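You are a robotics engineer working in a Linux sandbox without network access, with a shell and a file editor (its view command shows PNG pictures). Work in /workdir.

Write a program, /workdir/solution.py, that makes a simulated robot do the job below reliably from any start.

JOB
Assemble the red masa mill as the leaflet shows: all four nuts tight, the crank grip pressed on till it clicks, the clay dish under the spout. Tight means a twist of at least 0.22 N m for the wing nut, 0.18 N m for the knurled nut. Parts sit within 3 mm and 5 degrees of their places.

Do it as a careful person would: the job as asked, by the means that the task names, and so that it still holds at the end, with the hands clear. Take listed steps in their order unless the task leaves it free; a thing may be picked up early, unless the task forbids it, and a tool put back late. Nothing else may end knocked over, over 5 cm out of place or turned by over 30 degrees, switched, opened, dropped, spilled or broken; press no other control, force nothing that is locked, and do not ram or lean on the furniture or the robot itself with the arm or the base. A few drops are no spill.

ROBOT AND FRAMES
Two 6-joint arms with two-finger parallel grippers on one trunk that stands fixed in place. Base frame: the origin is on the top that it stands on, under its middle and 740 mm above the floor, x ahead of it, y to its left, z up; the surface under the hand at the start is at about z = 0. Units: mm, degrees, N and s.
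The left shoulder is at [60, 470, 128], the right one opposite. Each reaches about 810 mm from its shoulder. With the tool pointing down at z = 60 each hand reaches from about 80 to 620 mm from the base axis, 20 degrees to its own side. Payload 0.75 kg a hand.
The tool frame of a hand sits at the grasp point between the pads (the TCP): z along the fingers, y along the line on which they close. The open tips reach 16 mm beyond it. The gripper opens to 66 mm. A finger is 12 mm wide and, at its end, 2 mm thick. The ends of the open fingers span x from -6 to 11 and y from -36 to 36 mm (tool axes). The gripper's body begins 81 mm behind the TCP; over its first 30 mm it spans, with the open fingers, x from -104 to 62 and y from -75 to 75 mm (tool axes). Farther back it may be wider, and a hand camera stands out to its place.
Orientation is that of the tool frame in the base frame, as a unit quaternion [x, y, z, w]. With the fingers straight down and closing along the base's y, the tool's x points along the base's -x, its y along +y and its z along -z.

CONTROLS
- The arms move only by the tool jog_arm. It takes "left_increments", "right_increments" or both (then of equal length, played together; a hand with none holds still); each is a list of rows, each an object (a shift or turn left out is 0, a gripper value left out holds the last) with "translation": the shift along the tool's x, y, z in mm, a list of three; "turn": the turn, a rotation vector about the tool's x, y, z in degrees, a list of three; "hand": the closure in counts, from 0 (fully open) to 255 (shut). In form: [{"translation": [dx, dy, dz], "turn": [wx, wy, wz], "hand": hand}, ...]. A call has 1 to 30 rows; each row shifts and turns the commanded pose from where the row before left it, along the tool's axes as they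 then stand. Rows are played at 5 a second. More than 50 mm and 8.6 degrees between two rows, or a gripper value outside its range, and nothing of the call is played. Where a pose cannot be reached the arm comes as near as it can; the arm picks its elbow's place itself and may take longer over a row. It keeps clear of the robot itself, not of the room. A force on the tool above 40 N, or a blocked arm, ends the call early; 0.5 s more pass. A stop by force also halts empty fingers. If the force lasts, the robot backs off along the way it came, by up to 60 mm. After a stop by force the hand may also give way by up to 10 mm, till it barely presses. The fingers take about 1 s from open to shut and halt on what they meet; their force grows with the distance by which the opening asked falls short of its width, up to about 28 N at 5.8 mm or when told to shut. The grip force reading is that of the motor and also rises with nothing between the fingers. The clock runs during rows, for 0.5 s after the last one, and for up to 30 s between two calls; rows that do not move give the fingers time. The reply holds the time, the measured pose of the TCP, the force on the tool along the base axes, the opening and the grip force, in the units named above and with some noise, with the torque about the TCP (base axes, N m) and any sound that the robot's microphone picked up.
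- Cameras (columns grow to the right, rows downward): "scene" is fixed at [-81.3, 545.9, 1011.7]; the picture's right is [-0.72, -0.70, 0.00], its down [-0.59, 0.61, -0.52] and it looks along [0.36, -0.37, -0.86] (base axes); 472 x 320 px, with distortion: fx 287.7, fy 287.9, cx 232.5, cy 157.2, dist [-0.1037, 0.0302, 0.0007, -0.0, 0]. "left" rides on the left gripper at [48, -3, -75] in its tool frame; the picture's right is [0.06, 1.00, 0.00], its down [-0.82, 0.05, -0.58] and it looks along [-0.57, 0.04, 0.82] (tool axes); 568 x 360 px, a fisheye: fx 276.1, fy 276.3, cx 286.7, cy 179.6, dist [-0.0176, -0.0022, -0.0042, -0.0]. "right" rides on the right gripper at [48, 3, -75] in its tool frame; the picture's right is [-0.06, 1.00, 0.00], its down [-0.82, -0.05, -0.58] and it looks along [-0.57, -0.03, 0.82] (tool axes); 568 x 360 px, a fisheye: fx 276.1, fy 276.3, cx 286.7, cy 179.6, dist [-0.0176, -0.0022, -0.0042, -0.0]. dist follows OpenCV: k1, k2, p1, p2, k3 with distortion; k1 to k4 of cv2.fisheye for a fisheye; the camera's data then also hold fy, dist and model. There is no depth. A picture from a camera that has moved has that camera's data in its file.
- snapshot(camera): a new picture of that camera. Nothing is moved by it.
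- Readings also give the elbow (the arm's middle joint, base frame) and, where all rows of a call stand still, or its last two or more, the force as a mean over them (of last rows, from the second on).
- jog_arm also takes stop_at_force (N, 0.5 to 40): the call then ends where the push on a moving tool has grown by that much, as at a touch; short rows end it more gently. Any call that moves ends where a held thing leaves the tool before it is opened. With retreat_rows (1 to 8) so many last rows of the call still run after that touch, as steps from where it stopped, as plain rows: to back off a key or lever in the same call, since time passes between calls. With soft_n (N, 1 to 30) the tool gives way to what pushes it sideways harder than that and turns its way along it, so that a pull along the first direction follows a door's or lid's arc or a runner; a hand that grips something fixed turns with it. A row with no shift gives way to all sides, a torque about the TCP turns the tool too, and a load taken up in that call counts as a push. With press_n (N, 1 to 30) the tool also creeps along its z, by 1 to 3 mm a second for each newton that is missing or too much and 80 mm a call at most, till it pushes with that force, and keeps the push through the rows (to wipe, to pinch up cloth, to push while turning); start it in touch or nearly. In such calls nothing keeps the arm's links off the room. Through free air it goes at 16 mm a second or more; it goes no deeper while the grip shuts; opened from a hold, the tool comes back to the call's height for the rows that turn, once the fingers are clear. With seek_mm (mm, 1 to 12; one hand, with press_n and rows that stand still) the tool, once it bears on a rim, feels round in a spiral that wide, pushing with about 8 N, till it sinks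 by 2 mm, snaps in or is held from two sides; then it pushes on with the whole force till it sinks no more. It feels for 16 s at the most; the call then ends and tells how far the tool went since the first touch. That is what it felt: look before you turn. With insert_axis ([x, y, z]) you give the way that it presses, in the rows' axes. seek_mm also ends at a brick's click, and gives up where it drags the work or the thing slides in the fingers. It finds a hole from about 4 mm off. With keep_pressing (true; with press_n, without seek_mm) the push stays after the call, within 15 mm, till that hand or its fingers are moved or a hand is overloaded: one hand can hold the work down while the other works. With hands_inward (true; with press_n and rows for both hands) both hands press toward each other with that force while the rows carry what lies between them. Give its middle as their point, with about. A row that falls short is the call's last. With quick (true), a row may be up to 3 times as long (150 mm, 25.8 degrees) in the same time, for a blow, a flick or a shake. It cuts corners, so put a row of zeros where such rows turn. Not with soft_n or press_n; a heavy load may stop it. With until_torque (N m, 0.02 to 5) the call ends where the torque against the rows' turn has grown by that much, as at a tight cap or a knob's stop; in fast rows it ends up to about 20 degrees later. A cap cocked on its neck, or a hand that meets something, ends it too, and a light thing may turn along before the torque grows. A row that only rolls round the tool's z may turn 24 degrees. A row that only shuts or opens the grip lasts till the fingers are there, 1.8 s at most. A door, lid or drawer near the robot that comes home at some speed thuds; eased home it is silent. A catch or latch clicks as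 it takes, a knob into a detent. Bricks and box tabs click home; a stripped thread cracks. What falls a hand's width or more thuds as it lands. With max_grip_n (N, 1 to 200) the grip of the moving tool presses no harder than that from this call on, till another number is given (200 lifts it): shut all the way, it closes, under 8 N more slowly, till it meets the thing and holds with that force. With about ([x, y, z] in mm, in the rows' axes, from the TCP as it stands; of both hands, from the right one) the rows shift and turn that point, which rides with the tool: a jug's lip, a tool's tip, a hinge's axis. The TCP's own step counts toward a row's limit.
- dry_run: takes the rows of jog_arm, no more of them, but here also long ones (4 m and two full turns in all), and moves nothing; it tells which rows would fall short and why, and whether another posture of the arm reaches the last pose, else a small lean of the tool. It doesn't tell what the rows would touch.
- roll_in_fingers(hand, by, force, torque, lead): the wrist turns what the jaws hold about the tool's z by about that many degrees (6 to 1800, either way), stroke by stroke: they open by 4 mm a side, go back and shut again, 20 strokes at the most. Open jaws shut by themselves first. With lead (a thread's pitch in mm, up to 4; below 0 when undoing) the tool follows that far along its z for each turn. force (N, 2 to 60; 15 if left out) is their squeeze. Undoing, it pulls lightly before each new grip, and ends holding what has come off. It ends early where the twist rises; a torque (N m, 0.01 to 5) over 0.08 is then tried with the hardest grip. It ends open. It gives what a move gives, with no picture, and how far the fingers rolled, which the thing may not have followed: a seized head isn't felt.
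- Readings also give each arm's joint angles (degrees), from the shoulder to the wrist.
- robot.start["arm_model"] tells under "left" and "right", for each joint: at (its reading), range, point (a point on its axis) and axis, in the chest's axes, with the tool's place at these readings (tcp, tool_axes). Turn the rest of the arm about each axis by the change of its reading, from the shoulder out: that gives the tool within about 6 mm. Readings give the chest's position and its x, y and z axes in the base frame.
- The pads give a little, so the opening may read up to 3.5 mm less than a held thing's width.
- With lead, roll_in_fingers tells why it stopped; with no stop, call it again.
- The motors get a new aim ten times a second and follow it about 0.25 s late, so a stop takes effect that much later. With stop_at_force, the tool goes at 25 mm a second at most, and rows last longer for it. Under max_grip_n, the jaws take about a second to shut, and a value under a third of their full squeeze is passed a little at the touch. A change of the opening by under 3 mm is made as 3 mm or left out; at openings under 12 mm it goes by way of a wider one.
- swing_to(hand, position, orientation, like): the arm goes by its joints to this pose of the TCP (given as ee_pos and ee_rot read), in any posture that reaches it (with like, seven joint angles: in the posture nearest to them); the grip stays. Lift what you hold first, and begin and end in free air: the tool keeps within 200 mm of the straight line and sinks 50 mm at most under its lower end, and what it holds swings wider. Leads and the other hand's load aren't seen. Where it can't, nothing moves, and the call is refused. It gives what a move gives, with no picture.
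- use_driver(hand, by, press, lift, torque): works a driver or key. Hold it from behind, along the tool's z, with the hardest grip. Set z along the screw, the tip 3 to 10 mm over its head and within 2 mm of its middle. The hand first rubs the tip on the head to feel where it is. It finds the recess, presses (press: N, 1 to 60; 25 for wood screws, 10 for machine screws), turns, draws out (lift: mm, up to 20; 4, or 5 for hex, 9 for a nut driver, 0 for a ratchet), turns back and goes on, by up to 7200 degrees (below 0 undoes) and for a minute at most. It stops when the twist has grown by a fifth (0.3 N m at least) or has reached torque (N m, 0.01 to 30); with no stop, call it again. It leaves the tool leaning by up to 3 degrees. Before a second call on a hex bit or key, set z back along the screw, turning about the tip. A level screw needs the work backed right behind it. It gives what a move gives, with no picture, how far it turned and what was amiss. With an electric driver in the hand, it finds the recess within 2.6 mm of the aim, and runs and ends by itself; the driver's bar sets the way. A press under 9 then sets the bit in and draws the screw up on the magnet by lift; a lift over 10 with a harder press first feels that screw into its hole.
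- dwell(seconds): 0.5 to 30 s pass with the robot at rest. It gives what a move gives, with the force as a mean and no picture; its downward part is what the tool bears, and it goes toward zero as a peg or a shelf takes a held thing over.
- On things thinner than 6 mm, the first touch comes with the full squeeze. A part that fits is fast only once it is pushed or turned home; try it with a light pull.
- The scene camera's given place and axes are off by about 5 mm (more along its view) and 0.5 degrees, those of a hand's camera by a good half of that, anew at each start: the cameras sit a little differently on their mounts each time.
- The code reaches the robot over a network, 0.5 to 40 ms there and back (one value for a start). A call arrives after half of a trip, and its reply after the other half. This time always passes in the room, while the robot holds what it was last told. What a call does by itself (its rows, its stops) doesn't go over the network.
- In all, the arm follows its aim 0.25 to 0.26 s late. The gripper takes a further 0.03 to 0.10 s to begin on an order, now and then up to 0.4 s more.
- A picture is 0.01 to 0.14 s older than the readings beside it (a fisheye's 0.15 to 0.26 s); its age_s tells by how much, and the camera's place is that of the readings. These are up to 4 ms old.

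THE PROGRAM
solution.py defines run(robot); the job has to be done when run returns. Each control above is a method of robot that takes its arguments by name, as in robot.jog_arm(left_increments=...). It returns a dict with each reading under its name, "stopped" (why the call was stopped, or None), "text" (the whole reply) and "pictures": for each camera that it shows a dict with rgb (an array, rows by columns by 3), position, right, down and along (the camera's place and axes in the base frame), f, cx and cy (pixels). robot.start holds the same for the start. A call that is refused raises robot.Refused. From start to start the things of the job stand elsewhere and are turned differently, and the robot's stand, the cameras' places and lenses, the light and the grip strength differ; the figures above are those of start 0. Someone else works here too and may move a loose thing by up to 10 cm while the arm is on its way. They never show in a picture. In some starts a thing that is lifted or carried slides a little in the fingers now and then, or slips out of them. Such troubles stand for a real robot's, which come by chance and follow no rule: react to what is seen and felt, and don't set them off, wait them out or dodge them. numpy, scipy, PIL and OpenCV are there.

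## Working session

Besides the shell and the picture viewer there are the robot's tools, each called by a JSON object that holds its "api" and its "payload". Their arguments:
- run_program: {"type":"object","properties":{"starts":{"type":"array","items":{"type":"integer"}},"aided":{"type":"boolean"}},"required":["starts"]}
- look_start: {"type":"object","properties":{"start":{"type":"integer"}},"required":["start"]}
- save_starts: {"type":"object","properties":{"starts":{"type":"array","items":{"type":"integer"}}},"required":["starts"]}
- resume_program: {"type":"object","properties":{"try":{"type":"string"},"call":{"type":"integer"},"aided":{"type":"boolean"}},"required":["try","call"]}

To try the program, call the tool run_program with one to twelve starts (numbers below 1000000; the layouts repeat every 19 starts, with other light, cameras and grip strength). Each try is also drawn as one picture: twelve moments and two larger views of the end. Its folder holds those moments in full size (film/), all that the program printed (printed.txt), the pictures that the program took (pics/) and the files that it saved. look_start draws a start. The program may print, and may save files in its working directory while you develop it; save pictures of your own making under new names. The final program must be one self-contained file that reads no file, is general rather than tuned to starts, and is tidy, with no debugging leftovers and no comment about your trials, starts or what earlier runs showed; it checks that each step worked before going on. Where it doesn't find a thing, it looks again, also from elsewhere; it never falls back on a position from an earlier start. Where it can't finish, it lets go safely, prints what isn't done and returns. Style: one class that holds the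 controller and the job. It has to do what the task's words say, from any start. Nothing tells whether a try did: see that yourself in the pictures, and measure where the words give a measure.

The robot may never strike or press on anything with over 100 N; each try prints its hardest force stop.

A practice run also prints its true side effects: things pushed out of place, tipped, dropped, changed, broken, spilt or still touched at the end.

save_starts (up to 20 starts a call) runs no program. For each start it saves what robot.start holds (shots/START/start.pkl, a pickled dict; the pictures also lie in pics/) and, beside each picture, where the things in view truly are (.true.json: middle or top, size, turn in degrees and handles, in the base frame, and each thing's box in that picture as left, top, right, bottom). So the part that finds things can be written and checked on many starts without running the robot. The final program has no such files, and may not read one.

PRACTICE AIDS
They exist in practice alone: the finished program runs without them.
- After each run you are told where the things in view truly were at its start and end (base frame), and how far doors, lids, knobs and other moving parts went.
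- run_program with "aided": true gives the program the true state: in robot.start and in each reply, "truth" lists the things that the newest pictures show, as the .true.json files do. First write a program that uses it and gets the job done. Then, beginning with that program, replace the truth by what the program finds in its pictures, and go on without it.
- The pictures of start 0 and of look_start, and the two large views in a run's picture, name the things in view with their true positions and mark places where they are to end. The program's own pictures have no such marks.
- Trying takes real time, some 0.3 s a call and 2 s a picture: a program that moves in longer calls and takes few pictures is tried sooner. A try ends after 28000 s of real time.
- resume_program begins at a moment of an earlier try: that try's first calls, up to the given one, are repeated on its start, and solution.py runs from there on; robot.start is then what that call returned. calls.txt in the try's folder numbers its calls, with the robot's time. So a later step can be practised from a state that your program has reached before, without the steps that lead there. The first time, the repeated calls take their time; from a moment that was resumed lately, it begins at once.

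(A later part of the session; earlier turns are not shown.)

```bash
cd /workdir; cat src/b_shape.py src/c_view.py src/f_plan.py
```

```text
# ----------------------------------------------------------------------------------------------
# Shapes: what a part looks like from a given eye, and what it hides.
# ----------------------------------------------------------------------------------------------

class Shape:
    """Turned surfaces about upright axes and convex solids, with the edges that show in a picture."""

    def __init__(self):
        self.cones, self.solids, self.rings, self.lines, self.flanks = [], [], [], [], []

    def turned(self, profile, at=(0, 0), rings=None, flanks=None):
        """A surface turned from (radius, height) corners; rings and flanks pick those that show."""
        for i, (a, b) in enumerate(zip(profile, profile[1:])):
            self.cones.append((*at, *a, *b))
            if a[1] != b[1] and (flanks is None or i in flanks):
                self.flanks.append((*at, *a, *b))
        self.rings += [(*at, *c) for i, c in enumerate(profile) if c[0] > 0 and (rings is None or i in rings)]
        return self

    def solid(self, corners):
        hull = ConvexHull(corners)
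        self.solids.append((np.unique(hull.equations.round(5), axis=0), hull.points[hull.simplices]))
        return self

    def box(self, low, high, frame=None, edges='xyz'):
        frame = np.eye(4) if frame is None else frame
        self.solid(carry(frame, list(itertools.product(*zip(low, high)))))
        for axis in ('xyz'.index(name) for name in edges):
            for corner in itertools.product(*zip(low, high)):
                if corner[axis] == low[axis]:
                    end = np.array(corner, float)
                    end[axis] = high[axis]
                    self.lines.append(carry(frame, [corner, end]))
        return self

    def path(self, *corners):
        self.lines += [np.array(pair, float) for pair in zip(corners, corners[1:])]
        return self

    def square(self, side, z):
        h = side / 2
        return self.path((h, h, z), (-h, h, z), (-h, -h, z), (h, -h, z), (h, h, z))

    def outline(self, eye, step):
        """Points on the edges as seen from the eye, about a step apart, and their tangents."""
        points, tangents, lines = [], [], list(self.lines)
        for x, y, r, z in self.rings:
            count = max(12, int(2 * np.pi * r / step))
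            a = np.arange(count) * 2 * np.pi / count
            points.append(np.c_[x + r * np.cos(a), y + r * np.sin(a), np.full(count, z)])
            tangents.append(np.c_[-np.sin(a), np.cos(a), np.zeros(count)])
        for x, y, r0, z0, r1, z1 in self.flanks:
            away = np.hypot(eye[0] - x, eye[1] - y)
            at_eye = r0 + (r1 - r0) * (eye[2] - z0) / (z1 - z0)
            if away > abs(at_eye):
                for side in (1, -1):
                    a = np.arctan2(eye[1] - y, eye[0] - x) + side * np.arccos(at_eye / away)
                    lines.append(np.array([(x + r * np.cos(a), y + r * np.sin(a), z) for r, z in ((r0, z0), (r1, z1))]))
        for a, b in lines:
            count = max(1, int(np.linalg.norm(b - a) / step))
            points.append(a + np.outer((np.arange(count) + 0.5) / count, b - a))
            tangents.append(np.tile(unit(b - a), (count, 1)))
        return np.vstack(points), np.vstack(tangents)

    def depth(self, origins, ways, near=0.0):
        """How far each ray goes before it meets the shape (infinite where it passes by)."""
        origins, ways = np.broadcast_arrays(np.asarray(origins, np.float32), np.asarray(ways, np.float32))
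        best = np.full(len(ways), np.inf, np.float32)
        with np.errstate(all='ignore'):
            for x, y, r0, z0, r1, z1 in self.cones:
                ox, oy, oz = origins[:, 0] - x, origins[:, 1] - y, origins[:, 2]
                dx, dy, dz = ways.T
                if z0 == z1:
                    t = (z0 - oz) / dz
                    r = np.hypot(ox + t * dx, oy + t * dy)
                    best = np.where((t > near) & (t < best) & (r >= min(r0, r1)) & (r <= max(r0, r1)), t, best)
                    continue
                slope = (r1 - r0) / (z1 - z0)
                r = r0 + slope * (oz - z0)
                a = dx * dx + dy * dy - (slope * dz) ** 2
                b = ox * dx + oy * dy - r * slope * dz
                root = np.sqrt(b * b - a * (ox * ox + oy * oy - r * r))
                for t in ((-b - root) / a, (-b + root) / a):
                    z = oz + t * dz
                    best = np.where((t > near) & (t < best) & (z >= min(z0, z1)) & (z <= max(z0, z1)), t, best)
            for planes, _ in self.solids:
                facing = ways @ planes[:, :3].T + 1e-9
                t = -(origins @ planes[:, :3].T + planes[:, 3]) / facing
                enter, leave = np.where(facing < 0, t, near).max(1), np.where(facing > 0, t, np.inf).min(1)
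                t = np.maximum(enter, near)
                best = np.where((leave > t) & (t < best), t, best)
        return best

    def hides(self, points, eye, near=1.0):
        ways = eye - points
        return self.depth(points, unit(ways), near) < np.linalg.norm(ways, axis=1)

    def cloud(self, step):
        """Points all over the surface, about a step apart."""
        patches = []
        for x, y, r0, z0, r1, z1 in self.cones:
            a, share = np.meshgrid(np.linspace(0, 2 * np.pi, int(12 * max(r0, r1) / step) + 6),
                                   np.linspace(0, 1, int(2 * np.hypot(r1 - r0, z1 - z0) / step) + 2))
            r = r0 + share * (r1 - r0)
            patches.append(np.dstack([x + r * np.cos(a), y + r * np.sin(a), z0 + share * (z1 - z0)]))
        for a, b, c in (triangle for _, triangles in self.solids for triangle in triangles):
            u, v = np.meshgrid(*(np.linspace(0, 1, int(2 * np.linalg.norm(side) / step) + 2) for side in (b - a, c - a)))
            patches.append((a + u[..., None] * (b - a) + v[..., None] * (c - a))[u + v <= 1])
        corners = [triangles.reshape(-1, 3) for _, triangles in self.solids]
        points = np.vstack(corners + [patch.reshape(-1, 3) for patch in patches])
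        return points[np.unique(np.floor(points / step).astype(int) @ (1 << 24, 1 << 12, 1), return_index=True)[1]]


# ----------------------------------------------------------------------------------------------
# Pictures: fitting a shape's edges to those in a hand camera's picture.
# ----------------------------------------------------------------------------------------------

class Fit:
    """A pose in the camera's frame, what the edges tell about a twist of it, and how well they match."""

    def __init__(self, place, information, pull, support, points):
        self.place, self.information, self.pull, self.support, self.points = place, information, pull, support, points

    def evidence(self, expected):
        """Information and pull on a twist of the expected pose, allowing for edges that are slightly off."""
        middle, size = self.points.mean(0), np.sqrt(self.points.var(0).sum())
        sight = (inverse(self.place)[:3, 3] - middle) * 0.2 / size
        floor = spread(0.15, 0.15, 0.15, *[0.15 / size / DEG] * 3)
        floor[:3, :3] += np.outer(sight, sight)
        about = adjoint(pose(middle))
        soften = np.linalg.inv(np.eye(6) + self.information @ about @ floor @ about.T)
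        return soften @ self.information, soften @ (self.information @ to_twist(inverse(expected) @ self.place) + self.pull)


def camera_pose(picture):
    axes = np.array([picture['right'], picture['down'], picture['along']]).T
    return pose(picture['position'], Rotation.from_matrix(axes).as_matrix())


def doubled_edges(dx, dy):
    """From the slopes of three colours: how clear the edge is at each pixel, as a vector at twice its angle."""
    xx, yy, xy = (cv2.transform(a * b, np.ones((1, 3))) for a, b in ((dx, dx), (dy, dy), (dx, dy)))
    return np.dstack([xx - yy, 2 * xy]) / (xx + yy + 0.05 ** 2)[..., None]


class View:
    """One fisheye picture with its edges, and the arm and joints that it was taken with."""

    def __init__(self, picture, arm, joints):
        self.arm, self.joints = arm, joints
        self.focus = np.array([picture['f'], picture['fy']])
        self.centre = np.array([picture['cx'], picture['cy']])
        self.lens = np.array(picture['dist'], float)
        self.rgb = np.asarray(picture['rgb'])
        self.open = np.zeros(self.rgb.shape[:2], np.uint8)
        cv2.circle(self.open, tuple(int(c) for c in self.centre), 288, 1, -1)
        self.open[:2] = self.open[-2:] = self.open[:, :2] = self.open[:, -2:] = 0

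    def image(self):
        return cv2.GaussianBlur(self.rgb.astype(np.float32), (0, 0), 0.7)

    @functools.lru_cache(maxsize=4)
    def slopes(self):
        """The change of each colour along rows and columns, as a share of the brightness there."""
        image = self.image()
        level = cv2.GaussianBlur(image.mean(2), (0, 0), 2)[..., None] + 20
        return [cv2.Scharr(image, -1, *way) / 32 / level for way in ((1, 0), (0, 1))]

    def eye(self):
        """The camera's pose in the base frame."""
        return self.arm.tool(self.joints) @ self.arm.mount

    def project(self, points):
        off = np.hypot(points[..., 0], points[..., 1]) + 1e-9
        t = np.arctan2(off, points[..., 2])
        bent = t * (1 + t * t * np.polyval(self.lens[::-1], np.minimum(t * t, 1.7)))
        return self.centre + self.focus * points[..., :2] * (bent / off)[..., None]

    def rays(self, pixels):
        flat = (np.atleast_2d(pixels) - self.centre) / self.focus
        t = bent = np.linalg.norm(flat, axis=1) + 1e-9
        for _ in range(5):
            t = bent / (1 + t * t * np.polyval(self.lens[::-1], t * t))
        return np.c_[flat * (np.sin(t) / bent)[:, None], np.cos(t)]

    def spot(self, pixel, height):
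        """The point at this height that a pixel shows."""
        eye = self.eye()
        ray = eye[:3, :3] @ self.rays(pixel)[0]
        return eye[:3, 3] + ray * (height - eye[2, 3]) / min(ray[2], -0.05)

    @staticmethod
    def at(image, pixels, mode=cv2.INTER_LINEAR):
        grid = np.asarray(pixels, np.float32)
        if grid.ndim == 3:
            return cv2.remap(image, grid, None, mode)
        if not len(grid):
            return np.zeros((0,) + image.shape[2:], image.dtype)
        return cv2.remap(image, grid[:, None], None, mode)[:, 0]

    def shows(self, points):
        return (self.at(self.open, self.project(points), cv2.INTER_NEAREST) > 0) & (points[..., 2] > 0)

    def cover(self, points):
        """Leaves out what lies behind a polygon of points in the camera's frame."""
        polygon = np.round(self.project(points)).astype(np.int32)
        cv2.fillPoly(self.open, [polygon], 0)
        cv2.polylines(self.open, [polygon], True, 0, 4)

    def blot(self, points):
        """Leaves out what lies behind a dense cloud of points in the camera's frame."""
        columns, rows = np.round(self.project(points[self.shows(points)])).astype(int).T
        dots = np.zeros_like(self.open)
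        dots[rows, columns] = 1
        self.open &= 1 - cv2.erode(cv2.dilate(dots, np.ones((9, 9))), np.ones((7, 7)))

    @functools.lru_cache(maxsize=4)
    def directions(self, blur):
        """Edge strength with its doubled angle as two channels, so that clutter averages out."""
        return cv2.GaussianBlur(doubled_edges(*self.slopes()) * self.open[..., None], (0, 0), blur)

    def visible(self, shape, place, others=()):
        """The points and tangents of a shape's edges that this picture would show."""
        eye = inverse(place)[:3, 3]
        points, tangents = shape.outline(eye, np.clip(np.linalg.norm(eye) / 110, 0.7, 4.0))
        seen = self.shows(carry(place, points))
        seen[seen] = ~shape.hides(points[seen], eye)
        for other, its_place in others:
            into = inverse(its_place)
            seen[seen] = ~other.hides(carry(into @ place, points[seen]), into[:3, 3])
        return points[seen], tangents[seen]

    def normals(self, points, tangents):
        pixels = self.project(points)
        along = unit(self.project(points + 0.1 * tangents) - pixels)
        return pixels, np.stack([-along[..., 1], along[..., 0]], -1)

    def match(self, points, tangents, reach):
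        """For each edge point: pixels to the picture's edge, a weight, and how a twist moves it."""
        pixels, normal = self.normals(points, tangents)
        steps = np.arange(-reach, reach + 0.01, 0.5)
        grid = pixels[:, None] + steps[None, :, None] * normal[:, None]
        x, y = (self.at(slope, grid, cv2.INTER_CUBIC) for slope in self.slopes())
        across = np.linalg.norm(x * normal[:, None, :1] + y * normal[:, None, 1:], axis=2)
        along = np.linalg.norm(x * normal[:, None, 1:] - y * normal[:, None, :1], axis=2)
        strength = np.maximum(across - along, 0) * self.at(self.open, grid, cv2.INTER_NEAREST)
        strength = (strength ** 2 / (strength ** 2 + 0.04 ** 2))[:, 1:-1]
        strength *= (across[:, 1:-1] >= across[:, :-2]) & (across[:, 1:-1] > across[:, 2:])
        best, each = (strength * np.exp(-2 * (steps[1:-1] / reach) ** 2)).argmax(1), np.arange(len(points))
        before, top, after = (across[each, best + i] for i in range(3))
        weight = strength[each, best]
        gap = (steps[best + 1] + 0.25 * (before - after) / np.minimum(before - 2 * top + after, -1e-9)) * (weight > 0)
        moves = ((self.project(points[:, None] + 0.05 * np.eye(3)) - pixels[:, None]) * normal[:, None]).sum(2) / 0.05
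        return gap, weight, np.c_[moves, np.cross(points, moves)]

    def refine(self, points, tangents, place, expected, doubt, reaches):
        """Draws the edges onto the picture's, held back by the expected place and the doubt about it.

        The shape may be a little wider or taller than its model, so its size in the picture counts for less."""
        hold = np.linalg.inv(doubt)
        for reach in reaches:
            gap, weight, moves = self.match(carry(place, points), tangents @ place[:3, :3].T, reach)
            moves = moves @ adjoint(place)
            trust = weight / (1 + (4 * gap / reach) ** 2) ** 2
            information, pull = moves.T @ (moves * trust[:, None]), moves.T @ (trust * gap)
            step = np.linalg.solve(information + hold, pull - hold @ to_twist(inverse(expected) @ place))
            place = place @ from_twist(step)
        gap = gap - moves @ step
        outward = np.clip((points - points.mean(0)) / (points.std(0) + 0.5), -1.5, 1.5) * moves[:, :3]
        moves = np.c_[moves, outward[:, :2].sum(1), outward[:, 2]]
        trust = trust / (1 + len(points) / 200)
        information, pull = moves.T @ (moves * trust[:, None]), moves.T @ (trust * gap)
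        swelling = information[:6, 6:] @ np.linalg.inv(information[6:, 6:] + np.diag((0.15 + points.std(0)[1:] / 200) ** -2))
        return Fit(place, information[:6, :6] - swelling @ information[6:, :6], pull[:6] - swelling @ pull[6:],
                   np.mean(weight * np.exp(-0.5 * (gap / 0.7) ** 2)), points)

    def guesses(self, points, tangents, expected, doubt, keep):
        """The likeliest of many places drawn within the doubt, and how many pixels they may be off."""
        thin = slice(None, None, max(1, len(points) // 150))
        points, tangents, root = points[thin], tangents[thin], np.linalg.cholesky(doubt)
        pixels, normal = self.normals(carry(expected, points), tangents @ expected[:3, :3].T)
        moves = np.array([self.project(carry(expected @ from_twist(0.01 * twist), points)) - pixels for twist in root.T]) / 0.01
        scatter = np.sqrt((moves ** 2).sum((0, 2)).mean())
        if scatter < 1.5:
            return [], 4
        draws = np.random.default_rng(0).normal(0, 1.3, (int(np.clip(40 * scatter ** 2, 300, 8000)), 6))
        blur = 1.0 if scatter < 8 else 2.0
        field = self.at(self.directions(blur), pixels + np.tensordot(draws, moves, 1))
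        doubled = np.c_[normal[:, 0] ** 2 - normal[:, 1] ** 2, 2 * normal[:, 0] * normal[:, 1]]
        score = (field * doubled).sum(2).mean(1) - 0.002 * (draws ** 2).sum(1)
        return [expected @ from_twist(root @ draws[i]) for i in np.argsort(-score)[:keep]], 4 + 2 * blur

    def fit(self, shape, expected, doubt, others=(), keep=4):
        """Finds a shape near its expected place in the camera's frame; None if too little of it shows."""
        points, tangents = self.visible(shape, expected, others)
        if len(points) < 12:
            return None
        doubt = doubt + spread(0.2, 0.2, 0.2, 0.1, 0.1, 0.1)
        starts, reach = self.guesses(points, tangents, expected, doubt, keep)
        best = max((self.refine(points, tangents, start, expected, doubt, (reach, reach, 4, 4, 3))
                    for start in [expected] + starts), key=lambda fit: fit.support)
        points, tangents = self.visible(shape, best.place, others)
        return self.refine(points, tangents, best.place, expected, doubt, (3, 3, 2.5)) if len(points) >= 12 else None


class Belief:
    """A Kalman filter over attributes of the arms and things: poses, or the six offsets of an arm."""

    def __init__(self, unknowns):
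        self.slots = {unknown: slice(6 * i, 6 * i + 6) for i, unknown in enumerate(unknowns)}
        self.covariance = np.zeros((6 * len(unknowns),) * 2)

    def reset(self, unknown, doubt):
        slot = self.slots[unknown]
        self.covariance[slot] = self.covariance[:, slot] = 0
        self.covariance[slot, slot] = doubt

    def loosen(self, unknown, doubt):
        self.covariance[self.slots[unknown], self.slots[unknown]] += doubt

    def dependence(self, terms):
        matrix = np.zeros((6, len(self.covariance)))
        for unknown, block in terms:
            matrix[:, self.slots[unknown]] += block
        return matrix

    def doubt(self, dependence):
        return dependence @ self.covariance @ dependence.T

    def surprise(self, dependence, information, pull):
        """By how many standard deviations this evidence would move what it is about."""
        doubt = self.doubt(dependence)
        weights = np.linalg.solve(np.eye(6) + information @ doubt, pull)
        return np.sqrt(max(weights @ doubt @ weights, 0))

    def update(self, dependence, information, pull):
        gain = self.covariance @ dependence.T @ np.linalg.inv(np.eye(6) + information @ self.doubt(dependence))
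        steps, covariance = gain @ pull, self.covariance - gain @ information @ dependence @ self.covariance
        self.covariance = (covariance + covariance.T) / 2
        for (owner, name), slot in self.slots.items():
            if steps[slot].any():
                value = getattr(owner, name)
                setattr(owner, name, value + steps[slot] if value.ndim == 1 else value @ from_twist(steps[slot]))


# ----------------------------------------------------------------------------------------------
# Searching: several views put together into a plan of the table, in which the parts are sought.
# ----------------------------------------------------------------------------------------------

class Plan:
    """Edges and colours of a patch of the table as seen from above, level by level."""

    CELL = 1.5

    def __init__(self, views, low, high):
        self.views, self.layers = views, {}
        self.knots = np.dstack(np.meshgrid(*(np.arange(a, b, 8 * self.CELL) for a, b in zip(low, high)), indexing='ij'))
        self.places = cv2.resize(self.knots, None, fx=8, fy=8)
        self.free, self.tints = np.ones(self.places.shape[:2], np.float32), []
        for view in views:
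            red, green, blue = np.moveaxis(np.log(view.image() + 10), 2, 0)
            around = cv2.medianBlur(view.rgb[..., 1].astype(np.uint8), 61)
            tint = np.dstack([red - green, blue - green, green - np.log(around + np.float32(10))])
            table = tint[(view.open > 0) & (red - green < -0.06) & (blue < green)]
            self.tints.append(np.float16(tint - np.median(table, axis=0) if len(table) > 3000 else tint))

    def layer(self, height):
        """Five channels: the edges' strength by their doubled angle, redness, blueness and lightness."""
        if height not in self.layers:
            total, weights = np.zeros(self.places.shape[:2] + (5,), np.float32), np.full(self.places.shape[:2], 0.1, np.float32)
            for view, tint in zip(self.views, self.tints):
                points = carry(inverse(view.eye()), np.insert(self.knots, 2, height, axis=2))
                near = (300 / np.linalg.norm(points, axis=2)) ** 4 * view.shows(points)
                if near.max() > 0.2:
                    box = tuple(slice(i.min(), i.max() + 1) for i in np.nonzero(near > 0.2))
                    pixels, near = (cv2.resize(a[box].astype(np.float32), None, fx=8, fy=8) for a in (view.project(points), near))
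                    box = tuple(slice(8 * part.start, 8 * part.stop) for part in box)
                    weight = near * cv2.erode(view.at(view.open, pixels, cv2.INTER_NEAREST), None)
                    colours = view.at(np.float32(tint), pixels)
                    edges = doubled_edges(*(cv2.Scharr(colours, -1, *way) / 32 for way in ((0, 1), (1, 0))))
                    total[box] += np.dstack([edges, colours]) * weight[..., None]
                    weights[box] += weight
            self.layers[height] = np.float16(cv2.split(cv2.GaussianBlur(total / weights[..., None], (0, 0), 0.6)))
        return self.layers[height]

    def strike(self, points):
        """Leaves out the cells under these points, which belong to something known."""
        cells = np.round((points[:, :2] - self.places[8, 8]) / self.CELL).astype(int) + 8
        taken = np.zeros_like(self.free)
        taken[tuple(cells[((cells >= 0) & (cells < taken.shape)).all(1)].T)] = 1
        self.free *= 1 - cv2.dilate(taken, np.ones((5, 5)))

    def add(self, score, image, point, factor):
        """Adds to each cell's score what the image holds at a point's distance from it."""
        i, j = np.round(point[:2] / self.CELL).astype(int)
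        rows, columns = score.shape
        to = score[max(-i, 0):rows - max(i, 0), max(-j, 0):columns - max(j, 0)]
        cv2.scaleAdd(image[max(i, 0):rows - max(-i, 0), max(j, 0):columns - max(-j, 0)], factor, to, to)

    def candidates(self, thing, rest, count):
        """The places where the plan looks most like the thing in a resting pose, each with its score."""
        eye, draw = rest[2, :3] * 1e4, np.random.default_rng(0)
        edges, tangents = thing.shape.outline(eye, self.CELL)
        level = draw.permutation(np.nonzero((abs(tangents @ rest[2, :3]) < 0.45) & ~thing.shape.hides(edges, eye))[0])[:60]
        edges, tangents = carry(rest, edges), tangents @ rest[:3, :3].T
        face = carry(rest, draw.permutation(thing.fine[~thing.shape.hides(thing.fine, eye, 0.1)])[:30])
        *heights, middle = 5 * np.round((np.r_[edges[level, 2], face[:, 2].mean()] + thing.rest) / 5)
        layers = {height: [channel * self.free for channel in self.layer(height)[:2]] for height in set(heights)}
        unlike = sum(((tint - mean) / width) ** 2 for tint, mean, width in zip(np.float32(self.layer(middle)[2:]), *thing.colour))
        likeness = np.exp(-unlike / 2) * self.free
        reach = 2 * int(thing.size / self.CELL) + 11
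        likeness -= np.maximum(cv2.blur(np.exp(-unlike / 2), (reach, reach)) - 0.4, 0) * (reach < 70)
        best, yaws = np.full((2, *likeness.shape), -1.0)
        for yaw in np.arange(0, 360 if on_its_side(rest) else thing.period or 1, 3 * self.CELL / thing.size / DEG):
            turn, score = upright(0, 0, 0, yaw), np.zeros_like(likeness)
            for point in carry(turn, face):
                self.add(score, likeness, point, 1 / len(face))
            for point, (x, y, _), height in zip(carry(turn, edges[level]), carry(turn, tangents[level]), heights):
                self.add(score, layers[height][0], point, (y * y - x * x) / len(level))
                self.add(score, layers[height][1], point, -2 * x * y / len(level))
            yaws[score > best] = yaw
            best = np.maximum(best, score)
        found = []
        for _ in range(count):
            cell = np.unravel_index(best.argmax(), best.shape)
            found.append((best[cell], upright(*self.places[cell], thing.rest, yaws[cell]) @ rest))
            best[np.linalg.norm(self.places - self.places[cell], axis=2) < 20] = -1
        return found
```

```bash
cd /workdir; ls; ls src tools; wc -l src/*; diff -r old/src_064 src
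```

```text
old
pics
runs
shots
solution.py
src
start0
tools
v
src:
a_math.py
b_shape.py
c_view.py
d_arm.py
e_parts.py
f_plan.py
g_job.py

tools:
__pycache__
an6.py
an6b.py
an6c.py
an6d.py
an6e.py
an7.py
base.py
build.py
cal6.py
cal6b.py
ck.py
crop.py
d1.py
d10.py
d2.py
d3.py
d4.py
d5.py
d6.py
d7.py
d8.py
d9.py
dev.py
devjob.py
ed.py
eng.py
exp.py
f1.py
f2.py
f3.py
f4.py
f5.py
f5sum.py
f6.py
fake.py
fit2.py
fit_finger.py
fit_mill.py
fit_parts.py
geo.py
init_mill.py
j1.py
j2.py
k1.py
m1.py
mont.py
mv.py
o.sh
p1.py
p1sum.py
p2.py
p3.py
sag.py
st.py
st2.py
t1.py
t2.py
up.py
w1.py
w2.py
x_drop.py
   126 src/a_math.py
   111 src/b_shape.py
   232 src/c_view.py
   187 src/d_arm.py
   232 src/e_parts.py
    85 src/f_plan.py
  1321 src/g_job.py
  2294 total
diff -r old/src_064/g_job.py src/g_job.py
138a139
>             arm.sag[1] = min(arm.sag[1], 0.8)   # a shoulder that seems to need more is held up by something
252a254,263
>     def widened(self, arm, obstacles, way):
>         """A way out that turns upward before it would pass close by something, if there is more room that way."""
>         gaps = [self.gaps(arm, obstacles, joints, arm.width).min() for joints in way]
>         for i, gap in enumerate(gaps):
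>             if gap > 8 and (least := min(gaps[i:])) < min(8, gap - 2):
>                 steps = self.leg(arm, obstacles, way[i], arm.width, UP)
>                 if steps and steps[-1][1] >= ROOMY and min(step[1] for step in steps) > least + 1.5:
>                     return way[:i + 1] + [step[0] for step in steps]
>         return way
> 
254a266
>         obstacles = self.obstacles(arm)
256c268
<             out = self.way_out(arm, self.obstacles(arm), arm.joints, arm.width)
---
>             out = self.way_out(arm, obstacles, arm.joints, arm.width)
258c270
<                 return self.glide(arm, out, 12) if out else None
---
>                 return self.glide(arm, self.widened(arm, obstacles, out), 12) if out else None
746a759
>         arm.sag[1] = min(arm.sag[1], 0.2)
912a926,928
>         if not gates:
>             self.descend(arm, thing, goal + 35)
>             self.check_hold(arm, thing)
918a935,936
>                 if not gates:   # no narrow fit has centred it
>                     self.steer(arm, thing.place[:3, 3], self.seat_of(thing, goal)[:3, 3], 0.5, 10)
1093,1094c1111,1114
<         """Turns a wing nut most of the way down by half turns, with the half-open fingers as two pins."""
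<         arm, point = self.left, self.seat_of(nut, 11)[:3, 3]
---
>         """Turns a wing nut most of the way down by half turns, with the half-open fingers as two pins.
> 
>         Fingers that start to jam on the wings are eased back, taken out and set around the nut afresh."""
>         arm, point, posture = self.left, self.seat_of(nut, 11)[:3, 3], None
1096d1115
<         posture = self.straddle(arm, nut, point)
1098,1099c1117,1121
<             self.wind_back(arm, nut, posture, point)
<             twist = self.stroke(arm, posture[5] - 215, 0.25, 18)
---
>             if posture is None:
>                 posture = self.straddle(arm, nut, point)
>             depth = np.interp(nut.perch, (3.5, 5.5), (2, 0))
>             self.wind_back(arm, nut, posture, point + depth * arm.tool(posture)[:3, 2])
>             twist = self.stroke(arm, posture[5] - 215, 0.2, 18)
1101c1123
<             if twist >= 0.25:
---
>             if twist > 0.16 or np.linalg.norm(self.reply[arm.side + '_force']) > 17:
1103,1105c1125,1132
<                 break
<         self.set_fingers(arm, 42)
<         self.leave(arm)
---
>                 self.roll(arm, min(arm.joints[5] + 25, posture[5]), 18)
>                 self.take_over(arm)
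>                 self.set_fingers(arm, 42)
>                 self.leave(arm)
>                 posture = None
>         if posture is not None:
>             self.set_fingers(arm, 42)
>             self.leave(arm)
1229c1256,1265
<     def recover(self, put_back=False, giving_up=False):
---
>     def wriggle(self, arm, angle):
>         """Rolls a hand that touches a wing nut, if there is room, to free a finger that has caught on a wing."""
>         others = self.obstacles(arm, [thing for thing in self.things if thing.name == 'wing nut'])
>         way = [arm.joints + (0, 0, 0, 0, 0, share * angle) for share in (0.5, 1)]
>         if (self.hand_gap(arm, self.obstacles(arm), arm.joints, arm.width) < 2 and abs(way[-1][5]) < 172
>                 and min(self.hand_gap(arm, others, joints, arm.width) for joints in way) > 2.5):
>             self.glide(arm, way, 15, rest=1, lead=np.zeros(6))
>             self.take_over(arm)
> 
>     def recover(self, attempt, giving_up=False):
1237a1274,1275
>                 if attempt > 1:
>                     self.wriggle(arm, 25 if attempt % 4 > 1 else -25)
1240c1278
<             if arm.load and (giving_up or put_back and thing.name != 'spindle' and thing.way.start[2, 3] < 45):
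---
>             if arm.load and (giving_up or attempt % 2 == 0 and thing.name != 'spindle' and thing.way.start[2, 3] < 45):
1243,1245c1281,1283
<     def persist(self, step):
<         """Tries a step a few times; True once it has worked."""
<         for attempt in range(6):
---
>     def persist(self, title, step, attempts=12):
>         """Tries a step several times; True once it has worked."""
>         for attempt in range(attempts):
1248c1286
<                     self.recover(put_back=attempt % 2 == 0)
---
>                     self.recover(attempt)
1252c1290
<                 print('Trouble:', trouble)
---
>                 print(f'Trouble with {title}: {trouble}')
1276c1314
<         while steps and self.persist(steps[0][1]):
---
>         while steps and self.persist(*steps[0]):
1279,1280c1317,1318
<             self.persist(lambda: self.recover(giving_up=True))
<             self.persist(steps[-1][1])
---
>             self.persist('letting go', lambda: self.recover(1, giving_up=True), 4)
>             self.persist(*steps[-1], 4)
```

```bash
cd /workdir; sed -n 1,480p src/g_job.py
```

```text
# ----------------------------------------------------------------------------------------------
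# The controller and the job.
# ----------------------------------------------------------------------------------------------

ROOMY = 16.0      # mm kept clear around a hand that travels
TALLEST = 200.0   # nothing on the table is higher; the hands stay above it till they have seen the table
FAR = 40.0        # gaps wider than this count alike
CROWDED = 25.0    # a neighbour that is nearer than this may be in the fingers' way
FAINT = 0.23      # the share of its edges that has to show of a part that is known to be there
WALLS = 720, 672  # x of the wall ahead and y of the one to the left
LEAFLET = 535, 110     # the leaflet leans in the corner beyond this
TABLE = (40, -420), (700, 660)     # the part of the table that the hands can reach
ON_TABLE = spread(3, 3, 1.5, 0.4, 0.4, 4)   # the doubt about a part that was just found,
IN_HAND = spread(1.5, 1.5, 1.5, 2, 2, 3)    # about one that was just taken,
SEATED = spread(0.5, 0.5, 0.7, 0.3, 0.3, 2)   # and about one that was just fitted


class Trouble(Exception):
    """A step did not go as it should."""


@dataclasses.dataclass
class Way:
    """How an arm takes a thing from its start to its seat or, if not final, to a better spot on the table."""

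    cost: float
    arm: Arm = None
    thing: Thing = None
    grip: Grip = None
    start: np.ndarray = None
    goal: np.ndarray = None
    approach: np.ndarray = None     # where it comes from, as a shift from the goal
    drop: float = 0                 # how far over the goal it is let go
    final: bool = True

    def __lt__(self, other):
        return self.cost < other.cost


def span(a, b):
    """Roughly how far a hand's parts move between two poses."""
    return max(np.linalg.norm(a[:3, 3] - b[:3, 3]), 4.5 * np.linalg.norm(rotation_vector(inverse(a) @ b)) / DEG)


def fixture_gaps(points):
    """How far points are from the robot's pole, the walls and the leaflet."""
    x, y, z = points.T
    leaflet = np.max([0.9 * (LEAFLET[0] - x) + 0.44 * z, LEAFLET[1] - y, z - 275], axis=0)
    return np.min([np.hypot(x + 10, y) - 45, WALLS[0] - x, WALLS[1] - y, leaflet], axis=0)


def resting(place, doubt):
    """A doubt along the base's axes, for a part at this place; on its side it may also have rolled."""
    return seen_from(place, doubt) + spread(0, 0, 0, 0, 0, 12 * on_its_side(place))


def closure(width):
    return int(round(255 * (1 - np.clip(width / OPEN, 0, 1))))


class MillAssembler:
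    def __init__(self, robot):
        self.robot, self.reply = robot, robot.start
        self.left, self.right = self.arms = [Arm(side, robot.start) for side in ('left', 'right')]
        self.things = make_things()
        self.named = {thing.name: thing for thing in self.things}
        self.mill = self.named['mill']
        self.belief = Belief([(arm, name) for arm in self.arms for name in ('offsets', 'mount', 'bias')]
                             + [(thing, 'place') for thing in self.things])
        self.floor, self.heard, self.draw = TALLEST, '', np.random.default_rng(0)

    def other(self, arm):
        return self.right if arm is self.left else self.left

    # Moving ------------------------------------------------------------------------------------

    def order(self, control, **arguments):
        self.reply = getattr(self.robot, control)(**arguments)
        self.heard += str(self.reply.get('heard', ''))
        for arm in self.arms:
            arm.read(self.reply)
        return self.reply

    def take_over(self, arm, aim=None):
        """Sets the arm's command, by default to where the arm stands, so that later rows start from a known pose."""
        aim = arm.idle_aim() if aim is None else aim
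        tool = arm.forward(aim)
        self.order('swing_to', hand=arm.side, position=tool[:3, 3].tolist(),
                   orientation=Rotation.from_matrix(tool[:3, :3]).as_quat().tolist(), like=np.insert(aim, 2, 0).tolist())
        arm.aim = aim

    @staticmethod
    def rows(arm, aims):
        """The rows that lead the command through these joint aims."""
        rows, tools = [], [arm.forward(aim) for aim in [arm.aim, *aims]]
        for a, b in zip(tools, tools[1:]):
            count = int(span(a, b) // 38) + 1
            for i in range(count):
                step = to_twist(inverse(between(a, b, i / count)) @ between(a, b, (i + 1) / count))
                rows.append({'translation': step[:3].tolist(), 'turn': (step[3:] / DEG).tolist()})
        return rows

    def play(self, arm, aims, width=None, rest=0, **options):
        rows = self.rows(arm, aims) + [{'translation': [0, 0, 0]} for _ in range(rest)]
        if width is not None:
            rows[0]['hand'] = closure(width)
        arm.aim = aims[-1] if len(aims) else arm.aim
        for first in range(0, len(rows), 30):
            reply = self.order('jog_arm', **{arm.side + '_increments': rows[first:first + 30]}, **options)
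            if reply['stopped'] or 'out of reach' in reply['text']:
                self.take_over(arm)
                raise Trouble(f"the {arm.side} arm stopped: {reply['stopped'] or 'out of reach'}")

    def glide(self, arm, way, pace, rest=0, lead=None, led=1):
        """Follows joint waypoints at a pace in mm a row, leading each joint by its friction and sag.

        With a lead the tool is taken to be in touch, so that falling short teaches nothing about the sag.
        Joints whose entry in led is 0 are not led by their friction."""
        way = np.array([arm.joints, *way])
        tools = [arm.forward(joints) for joints in way]
        lengths = np.array([span(a, b) + 1e-3 for a, b in zip(tools, tools[1:])])
        middles = np.cumsum(lengths) - lengths / 2
        limits = np.r_[np.broadcast_to(pace, len(lengths)), 5, 5]
        paces = np.sqrt((limits ** 2 + 16 * abs(middles[:, None] - np.r_[middles, 0, lengths.sum()])).min(1))
        clock = np.r_[0, np.cumsum(lengths / paces)]
        times = np.linspace(0, clock[-1], int(np.ceil(clock[-1])) + 1)
        samples = np.transpose([np.interp(times, clock, column) for column in way.T])
        extra = np.zeros(6) if lead is None else lead
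        sag, play = arm.lags(arm.joints)
        side, aims = np.clip((arm.aim - arm.joints - sag) / play, -1, 1), []
        for before, joints in zip(samples, samples[1:]):
            side, (sag, play) = np.clip(side + (joints - before) / 0.06, -1, 1), arm.lags(joints)
            aims.append(joints + sag + side * play * led + extra)
        self.play(arm, aims, rest=rest)
        if lead is None:
            arm.sag = arm.sag + 0.25 * np.clip(way[-1] - arm.joints, -1, 1) * (abs(side) == 1)
            arm.sag[1] = min(arm.sag[1], 0.8)   # a shoulder that seems to need more is held up by something

    @staticmethod
    def line(arm, start, end):
        """Joint waypoints along a straight line; None where some of it is out of reach."""
        count = int(span(start, end) // 8) + 1
        way = [arm.joints_for(between(start, end, (i + 1) / count), 0) for i in range(count)]
        return None if any(joints is None for joints in way) else way

    def slide(self, arm, tool, pace=10, **options):
        way = self.line(arm, arm.tool(), tool)
        if way is None:
            raise Trouble(f'the {arm.side} arm cannot reach along its way')
        self.glide(arm, way, pace, **options)

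    def set_fingers(self, arm, width):
        self.play(arm, [], width, rest=1)

    # Keeping clear -----------------------------------------------------------------------------

    def obstacles(self, arm, without=(), more=()):
        clouds = [carry(thing.where(), thing.fine) for thing in self.things
                  if thing.place is not None and thing.holder is not arm and thing not in without]
        clouds += [] if self.other(arm) in without else [self.other(arm).cloud(self.other(arm).joints)]
        return cKDTree(np.vstack([*clouds, *more]), balanced_tree=False, compact_nodes=False)

    @staticmethod
    def room(obstacles, points, limit=FAR):
        return np.minimum(obstacles.query(points, distance_upper_bound=limit)[0], fixture_gaps(points)).clip(max=limit)

    def hand_gap(self, arm, obstacles, joints, width, step=4, limit=FAR):
        """The room around the hand and arm. Fingertips need less of it than the rest."""
        cloud = hand_cloud(round(width), step)
        points = carry(arm.tool(joints), cloud)
        gaps = np.minimum(self.room(obstacles, points, limit), points[:, 2] - self.floor)
        gaps += np.clip(cloud[:, 2] / 2, 0, 6) * (gaps > 1.8)
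        return min(gaps.min(), self.room(obstacles, arm.links(joints)[:24], limit + 35).min() - 35)

    def load_gap(self, arm, obstacles, joints):
        if arm.load is None:
            return FAR
        points = carry(arm.tool(joints) @ arm.load.place, arm.load.coarse)
        return min(self.room(obstacles, points).min(), points[:, 2].min())

    def gaps(self, arm, obstacles, joints, width):
        return np.array([self.hand_gap(arm, obstacles, joints, width, limit=ROOMY + 3), self.load_gap(arm, obstacles, joints)])

    def leg(self, arm, obstacles, joints, width, way):
        """Waypoints along a straight line, each with its room, until there is enough room or the line is blocked."""
        start, widest, steps = arm.tool(joints), self.gaps(arm, obstacles, joints, width), []
        for distance in range(6, 260, 6):
            joints = arm.joints_for(shifted(start, way * distance), 0)
            if joints is None:
                break
            gaps = self.gaps(arm, obstacles, joints, width)
            if (gaps < np.where(widest > 4, 2.2, np.minimum(widest - 2, 0))).any():
                break
            steps.append((joints, gaps.min()))
            widest[0] = max(widest[0], gaps[0] - 1)
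            if gaps.min() >= ROOMY:
                break
        return steps

    def way_out(self, arm, obstacles, joints, width):
        """Waypoints from a tight place to where there is room to travel; None if there is no such way."""
        first, start = self.gaps(arm, obstacles, joints, width), arm.tool(joints)
        if first.min() >= ROOMY:
            return []
        back, home = -start[:3, 2], unit((arm.shoulder - start[:3, 3]) * (1, 1, 0))
        corners = [[]] if first.min() > 6 else []
        for way in [UP] if first[1] < 6 else [UP, back] if arm.load else [back, UP]:
            steps = self.leg(arm, obstacles, joints, width, way)
            if steps and steps[-1][1] >= ROOMY:
                return [step[0] for step in steps]
            corners = [steps[:end] for end in range(len(steps), 0, -3) if steps[end - 1][1] > 6][:3] + corners
        ways = UP + home, home, *(UP / 2 + direction(heading(home) + turn) for turn in (70, -70, 140, -140))
        for steps, way in itertools.product(corners or [[]], ways):
            steps = steps + self.leg(arm, obstacles, steps[-1][0] if steps else joints, width, unit(way))
            if steps and steps[-1][1] >= ROOMY:
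                return [step[0] for step in steps]
        return None

    def crossing(self, arm, obstacles, start, end, width):
        """Waypoints and their room on the straight way between two postures; None if it is not clear."""
        count = int(max(span(arm.forward(start), arm.forward(end)), 6 * abs(end - start).max()) // 15) + 1
        way, gaps = np.linspace(start, end, count + 1)[1:], []
        for joints in way:
            gaps.append(min(self.hand_gap(arm, obstacles, joints, width, 8), self.load_gap(arm, obstacles, joints)))
            if gaps[-1] < ROOMY - 3 or joints[4] < 8:
                return None
        return list(zip(way, gaps))

    def route(self, arm, obstacles, start, end, width):
        """A clear way between two roomy postures: straight, else the shortest over raised, drawn-in or shaken ones."""
        stops = [start, end]
        crossing = functools.lru_cache(None)(lambda i, j: self.crossing(arm, obstacles, stops[i], stops[j], width))
        if crossing(0, 1):
            return crossing(0, 1)
        for shake, share, up, inward in itertools.product((0, 15), (0, 0.5, 1), (10, 40, 80, 140, 210), (0, 70, 150)):
            joints = start + share * (end - start) + self.draw.normal(0, shake, 6) * (1, 0, 0, 1, 1, 1)
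            wrist = arm.links(joints)[0] - arm.shoulder
            moved = wrist + UP * up - inward * unit(wrist * (1, 1, 0))
            joints = arm.joints_for(shifted(arm.tool(joints), moved * min(1, 580 / np.linalg.norm(moved)) - wrist))
            if joints is not None and self.crossing(arm, obstacles, joints, joints, width):
                stops.append(joints)
        lengths = (abs(np.array(stops)[:, None] - stops) * (3, 3, 2, 1, 1, 1)).max(2) + 10
        while (after := dijkstra(lengths, indices=1, return_predecessors=True)[1])[0] >= 0:
            legs = [(0, after[0])]
            while crossing(*legs[-1]):
                if legs[-1][1] == 1:
                    return [point for leg in legs for point in crossing(*leg)]
                legs.append((legs[-1][1], after[legs[-1][1]]))
            lengths[legs[-1]] = lengths[legs[-1][::-1]] = np.inf
        return None

    def widened(self, arm, obstacles, way):
        """A way out that turns upward before it would pass close by something, if there is more room that way."""
        gaps = [self.gaps(arm, obstacles, joints, arm.width).min() for joints in way]
        for i, gap in enumerate(gaps):
            if gap > 8 and (least := min(gaps[i:])) < min(8, gap - 2):
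                steps = self.leg(arm, obstacles, way[i], arm.width, UP)
                if steps and steps[-1][1] >= ROOMY and min(step[1] for step in steps) > least + 1.5:
                    return way[:i + 1] + [step[0] for step in steps]
        return way

    def leave(self, arm):
        """Takes a hand out of a tight place; where no way out is clear, it first backs off a little."""
        obstacles = self.obstacles(arm)
        for _ in range(5):
            out = self.way_out(arm, obstacles, arm.joints, arm.width)
            if out is not None:
                return self.glide(arm, self.widened(arm, obstacles, out), 12) if out else None
            self.slide(arm, shifted(arm.tool(), 9 * unit(UP - arm.tool()[:3, 2] * (arm.load is None))), 6)
        raise Trouble(f'the {arm.side} hand finds no way out')

    def travel(self, arm, tool, width=None, rest=1):
        """Takes the tool to a pose anywhere, clear of everything that is known."""
        if width is not None and abs(width - arm.width) > 3:
            self.leave(arm)
            self.set_fingers(arm, width)
        obstacles, goal = self.obstacles(arm), arm.joints_for(tool, 0)
        if goal is None or self.hand_gap(arm, obstacles, goal, arm.width) < 1.5:
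            raise Trouble(f'the {arm.side} arm cannot reach its goal')
        out, back = (self.way_out(arm, obstacles, joints, arm.width) for joints in (arm.joints, goal))
        middle = None
        if out is not None and back is not None:
            middle = self.route(arm, obstacles, ([arm.joints] + out)[-1], ([goal] + back)[-1], arm.width)
        if middle is None:
            raise Trouble(f'the {arm.side} arm finds no clear way')
        way = out + [joints for joints, _ in middle] + ([goal] + back)[-2::-1]
        self.glide(arm, way, [12] * len(out) + [np.clip(gap, 12, 34) for _, gap in middle] + [12] * len(back), rest)
        arm.bias = np.eye(4)
        self.belief.reset((arm, 'bias'), spread(0.6, 0.6, 0.6, 0.15, 0.15, 0.15))

    # Seeing ------------------------------------------------------------------------------------

    def snapshot(self, arm):
        """A picture with the arm, joints and opening that it was taken with."""
        picture = self.robot.snapshot(camera=arm.side)['pictures'][arm.side]
        arm.joints = arm.matched(arm.joints, 0.5, camera_pose(picture) @ inverse(arm.given_mount), 0.02)
        return picture, arm, arm.joints, arm.width

    @staticmethod
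    def view(snapshot):
        picture, arm, joints, width = snapshot
        view = View(picture, arm, joints)
        for polygon in finger_covers(width):
            view.cover(carry(inverse(arm.mount), polygon))
        return view

    @staticmethod
    def arm_terms(arm, joints, frame, sign):
        """How the arm's errors move its tool, as a twist in this frame."""
        return [((arm, 'offsets'), sign * adjoint(inverse(frame)) @ arm.twists(joints + arm.offsets)),
                ((arm, 'bias'), sign * adjoint(inverse(frame) @ arm.tool(joints)))]

    def dependence(self, view, thing):
        """How all the unknowns move a thing as this view shows it."""
        arm, place = view.arm, thing.where()
        terms = [((thing, 'place'), np.eye(6)), ((arm, 'mount'), -adjoint(inverse(place) @ view.eye()))]
        terms += self.arm_terms(arm, view.joints, place, -1)
        if thing.holder:
            terms += self.arm_terms(thing.holder, thing.holder.joints, place, 1)
        return self.belief.dependence(terms)

    def hiders(self, view, thing):
        """The shapes, in the camera's frame, that may stand before a thing."""
        eye, into, other = view.eye()[:3, 3], inverse(view.eye()), self.other(view.arm)
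        way = thing.where()[:3, 3] - eye
        hiders = [(hand_shape(round(other.width)), into @ other.tool())]
        for near in self.things:
            if near is not thing and near.place is not None:
                off = near.where()[:3, 3] - eye
                if np.linalg.norm(off - way * np.clip(off @ way / (way @ way), 0, 1)) < near.size + thing.size:
                    hiders.append((near.shape, into @ near.where()))
        return hiders

    def locate(self, view, thing, least=0.35):
        """Looks for a thing where it is believed to be, and improves all beliefs if it is seen there."""
        expected, dependence = inverse(view.eye()) @ thing.where(), self.dependence(view, thing)
        fit = view.fit(thing.shape, expected, self.belief.doubt(dependence), self.hiders(view, thing))
        if fit is None or fit.support < least or self.belief.surprise(dependence, *fit.evidence(expected)) > 5:
            return None
        self.belief.update(dependence, *fit.evidence(expected))
        return fit

    def look(self, arms, things):
        """Takes a picture with each hand and returns the things that were seen."""
        views = [self.view(self.snapshot(arm)) for arm in arms]
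        return {thing for thing in things for view in views if self.locate(view, thing)}

    def believe(self, thing, place, doubt, holder=None):
        if thing.holder:
            thing.holder.load = None
        thing.place, thing.holder = place, holder
        if holder:
            holder.load = thing
        self.belief.reset((thing, 'place'), doubt)

    @staticmethod
    def viewpoint(arm, target, distance, azimuth, lean, roll=0):
        """The tool pose whose camera has the target at this distance, ahead of the fingertips."""
        sight = unit((-0.3, 0, 0.95))
        axes = tool_axes(azimuth, lean) @ rotation(sight * roll * DEG)
        return pose(target - axes @ (arm.mount[:3, 3] + sight * distance), axes)

    def bearing(self, arm, point):
        return heading(point - arm.shoulder)

    def park(self, arm):
        home = pose(arm.shoulder * (1, 1, 0) + 260 * direction(-15 * np.sign(arm.shoulder[1])) + UP * 290,
                    tool_axes(-15 * np.sign(arm.shoulder[1]), 20))
        if span(arm.tool(), home) > 30:
            self.travel(arm, home, rest=0)

    # Searching ---------------------------------------------------------------------------------

    @staticmethod
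    def nearest(views, point, count):
        """The views that show a point from closest by."""
        showing = [view for view in views if view.shows(carry(inverse(view.eye()), [point]))[0]]
        return sorted(showing, key=lambda view: np.linalg.norm(view.eye()[:3, 3] - point))[:count]

    def support(self, views, thing):
        """How well the nearest views bear out that a thing is about where it is believed to be."""
        doubt = resting(thing.place, spread(1.5, 1.5, 0.3, 0.1, 0.1, 6 if on_its_side(thing.place) else 2))
        fits = [view.fit(thing.shape, inverse(view.eye()) @ thing.place, doubt, self.hiders(view, thing), 2)
                for view in self.nearest(views, thing.place[:3, 3] + UP * 15, 3)]
        return np.mean([fit.support for fit in fits if fit] or [0])

    def put(self, thing, place):
        """Takes a thing to stand here, with whatever still rides on it, and returns them all."""
        self.believe(thing, place, ON_TABLE if place is None else resting(place, ON_TABLE))
        riders = [rider for rider in self.things if rider.stand and rider.stand[0] == thing.name]
        for rider in riders:
            self.believe(rider, None if place is None else place @ rider.stand[1], ON_TABLE)
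        return [thing] + riders

    def search(self, snapshots, things, low, high):
        """Seeks things on a patch of the table, the most telling first, and returns those not found."""
        views = [self.view(snapshot) for snapshot in snapshots]
        for thing in things:
            self.put(thing, None)
        known = [carry(thing.place, thing.fine) for thing in self.things if thing.place is not None and not thing.holder]
        for view, points in itertools.product(views, known):
            view.blot(carry(inverse(view.eye()), points))
        plan = Plan(views, low, high)
        plan.free[(plan.places > np.add(LEAFLET, 12)).all(2)] = 0
        for points in known:
            plan.strike(points[points[:, 2] < 45])
        for thing in sorted(things, key=lambda thing: TELLING.index(thing.name)):
            rated = [(score + np.mean([self.support(views, each) for each in self.put(thing, place)])
                      - 0.1 * sum(np.linalg.norm(place[:3, 3] - miss) < 12 for miss in thing.misses), place)
                     for rest in (thing.poses if thing.way else thing.poses[:1]) for score, place in plan.candidates(thing, rest, 4)]
            rating, place = max(rated, key=lambda entry: entry[0])
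            for each in self.put(thing, place if rating > 1.05 else None):
                if each.place is not None:
                    for view in self.nearest(views, place[:3, 3] + UP * 15, 3):
                        self.locate(view, each)
                    plan.strike(carry(each.place, each.fine))
        return [thing for thing in things if thing.place is None]

    # Calibrating -------------------------------------------------------------------------------

    def learn_mount(self, snapshot):
        """The fingers show in their own camera's picture and tell how it sits on the hand."""
        picture, arm, joints, width = snapshot
        dependence, expected = self.belief.dependence([((arm, 'mount'), -adjoint(arm.mount))]), inverse(arm.mount)
        fit = View(picture, arm, joints).fit(finger_edges(width), expected, self.belief.doubt(dependence))
        if fit and fit.support > 0.6:
            self.belief.update(dependence, *fit.evidence(expected))

    def doubt_arms(self, share):
        for arm in self.arms:
            self.belief.reset((arm, 'offsets'), np.diag(share * np.array([1.3, 0.5, 0.5, 3, 3, 3])) ** 2)
            self.belief.reset((arm, 'mount'), share ** 2 * spread(2.5, 2.5, 4, 0.3, 0.3, 0.3))

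    def learn_from_mill(self, snapshot):
        arm = snapshot[1]
        self.belief.reset((arm, 'bias'), spread(0.3, 0.3, 0.3, 0.08, 0.08, 0.08))
        fit = self.locate(self.view(snapshot), self.mill, 0.45)
        arm.bias = np.eye(4)
        return fit

    def photograph(self, arm, target, distance, turn=0, leans=(-10, 5, 20, 35), roll=0):
        """A snapshot of the target from the nearest viewpoint like this that has room; None if none has."""
        obstacles = self.obstacles(arm)
        for farther, lean in itertools.product((0, 30, 60, 100, 140), leans):
            tool = self.viewpoint(arm, target, distance + farther, self.bearing(arm, target) + turn, lean, roll)
            joints = arm.joints_for(tool, 6)
            if joints is not None and self.hand_gap(arm, obstacles, joints, OPEN, 8) > ROOMY + 4:
                self.travel(arm, tool, OPEN, rest=2)
                return self.snapshot(arm)
        return None

    def survey(self):
        """Pictures of the whole table, from above."""
        targets = {self.right: [(220, -60), (370, -90), (540, -160), (350, -290), (190, -270)],
                   self.left: [(440, 520), (260, 470), (440, 300), (250, 260), (230, 70), (380, 110)]}
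        snapshots = []
        for arm in (self.right, self.left):
            self.park(self.other(arm))
            snapshots += [self.photograph(arm, np.array([*target, 0.0]), 310) for target in targets[arm]]
        return [snapshot for snapshot in snapshots if snapshot]

    def find_mill(self, snapshots):
        """The mill is the largest red patch."""
        patches = []
        for snapshot in snapshots:
            red, green, blue = np.moveaxis(cv2.blur(np.asarray(snapshot[0]['rgb'], np.float32), (3, 3)) + 8, 2, 0)
            mask = (red > 1.4 * green) & (red > 1.3 * blue) & (green < 1.3 * blue)
            _, _, stats, middles = cv2.connectedComponentsWithStats(mask.astype(np.uint8))
            patches += [(area, middle, snapshot) for area, middle in zip(stats[1:, 4], middles[1:])]
        for _, middle, snapshot in sorted(patches, key=lambda patch: -patch[0])[:4]:
            view, fits = self.view(snapshot), []
            spot = view.spot(middle, 65)
            for yaw in (0, 12, -12):
                self.believe(self.mill, upright(*spot[:2], 0, yaw), spread(15, 15, 0.01, 0.01, 0.01, 4))
                doubt = self.belief.doubt(self.dependence(view, self.mill))
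                fit = view.fit(self.mill.shape, inverse(view.eye()) @ self.mill.place, doubt, keep=10)
                fits += [fit] if fit else []
            best = max(fits, key=lambda fit: fit.support, default=None)
```

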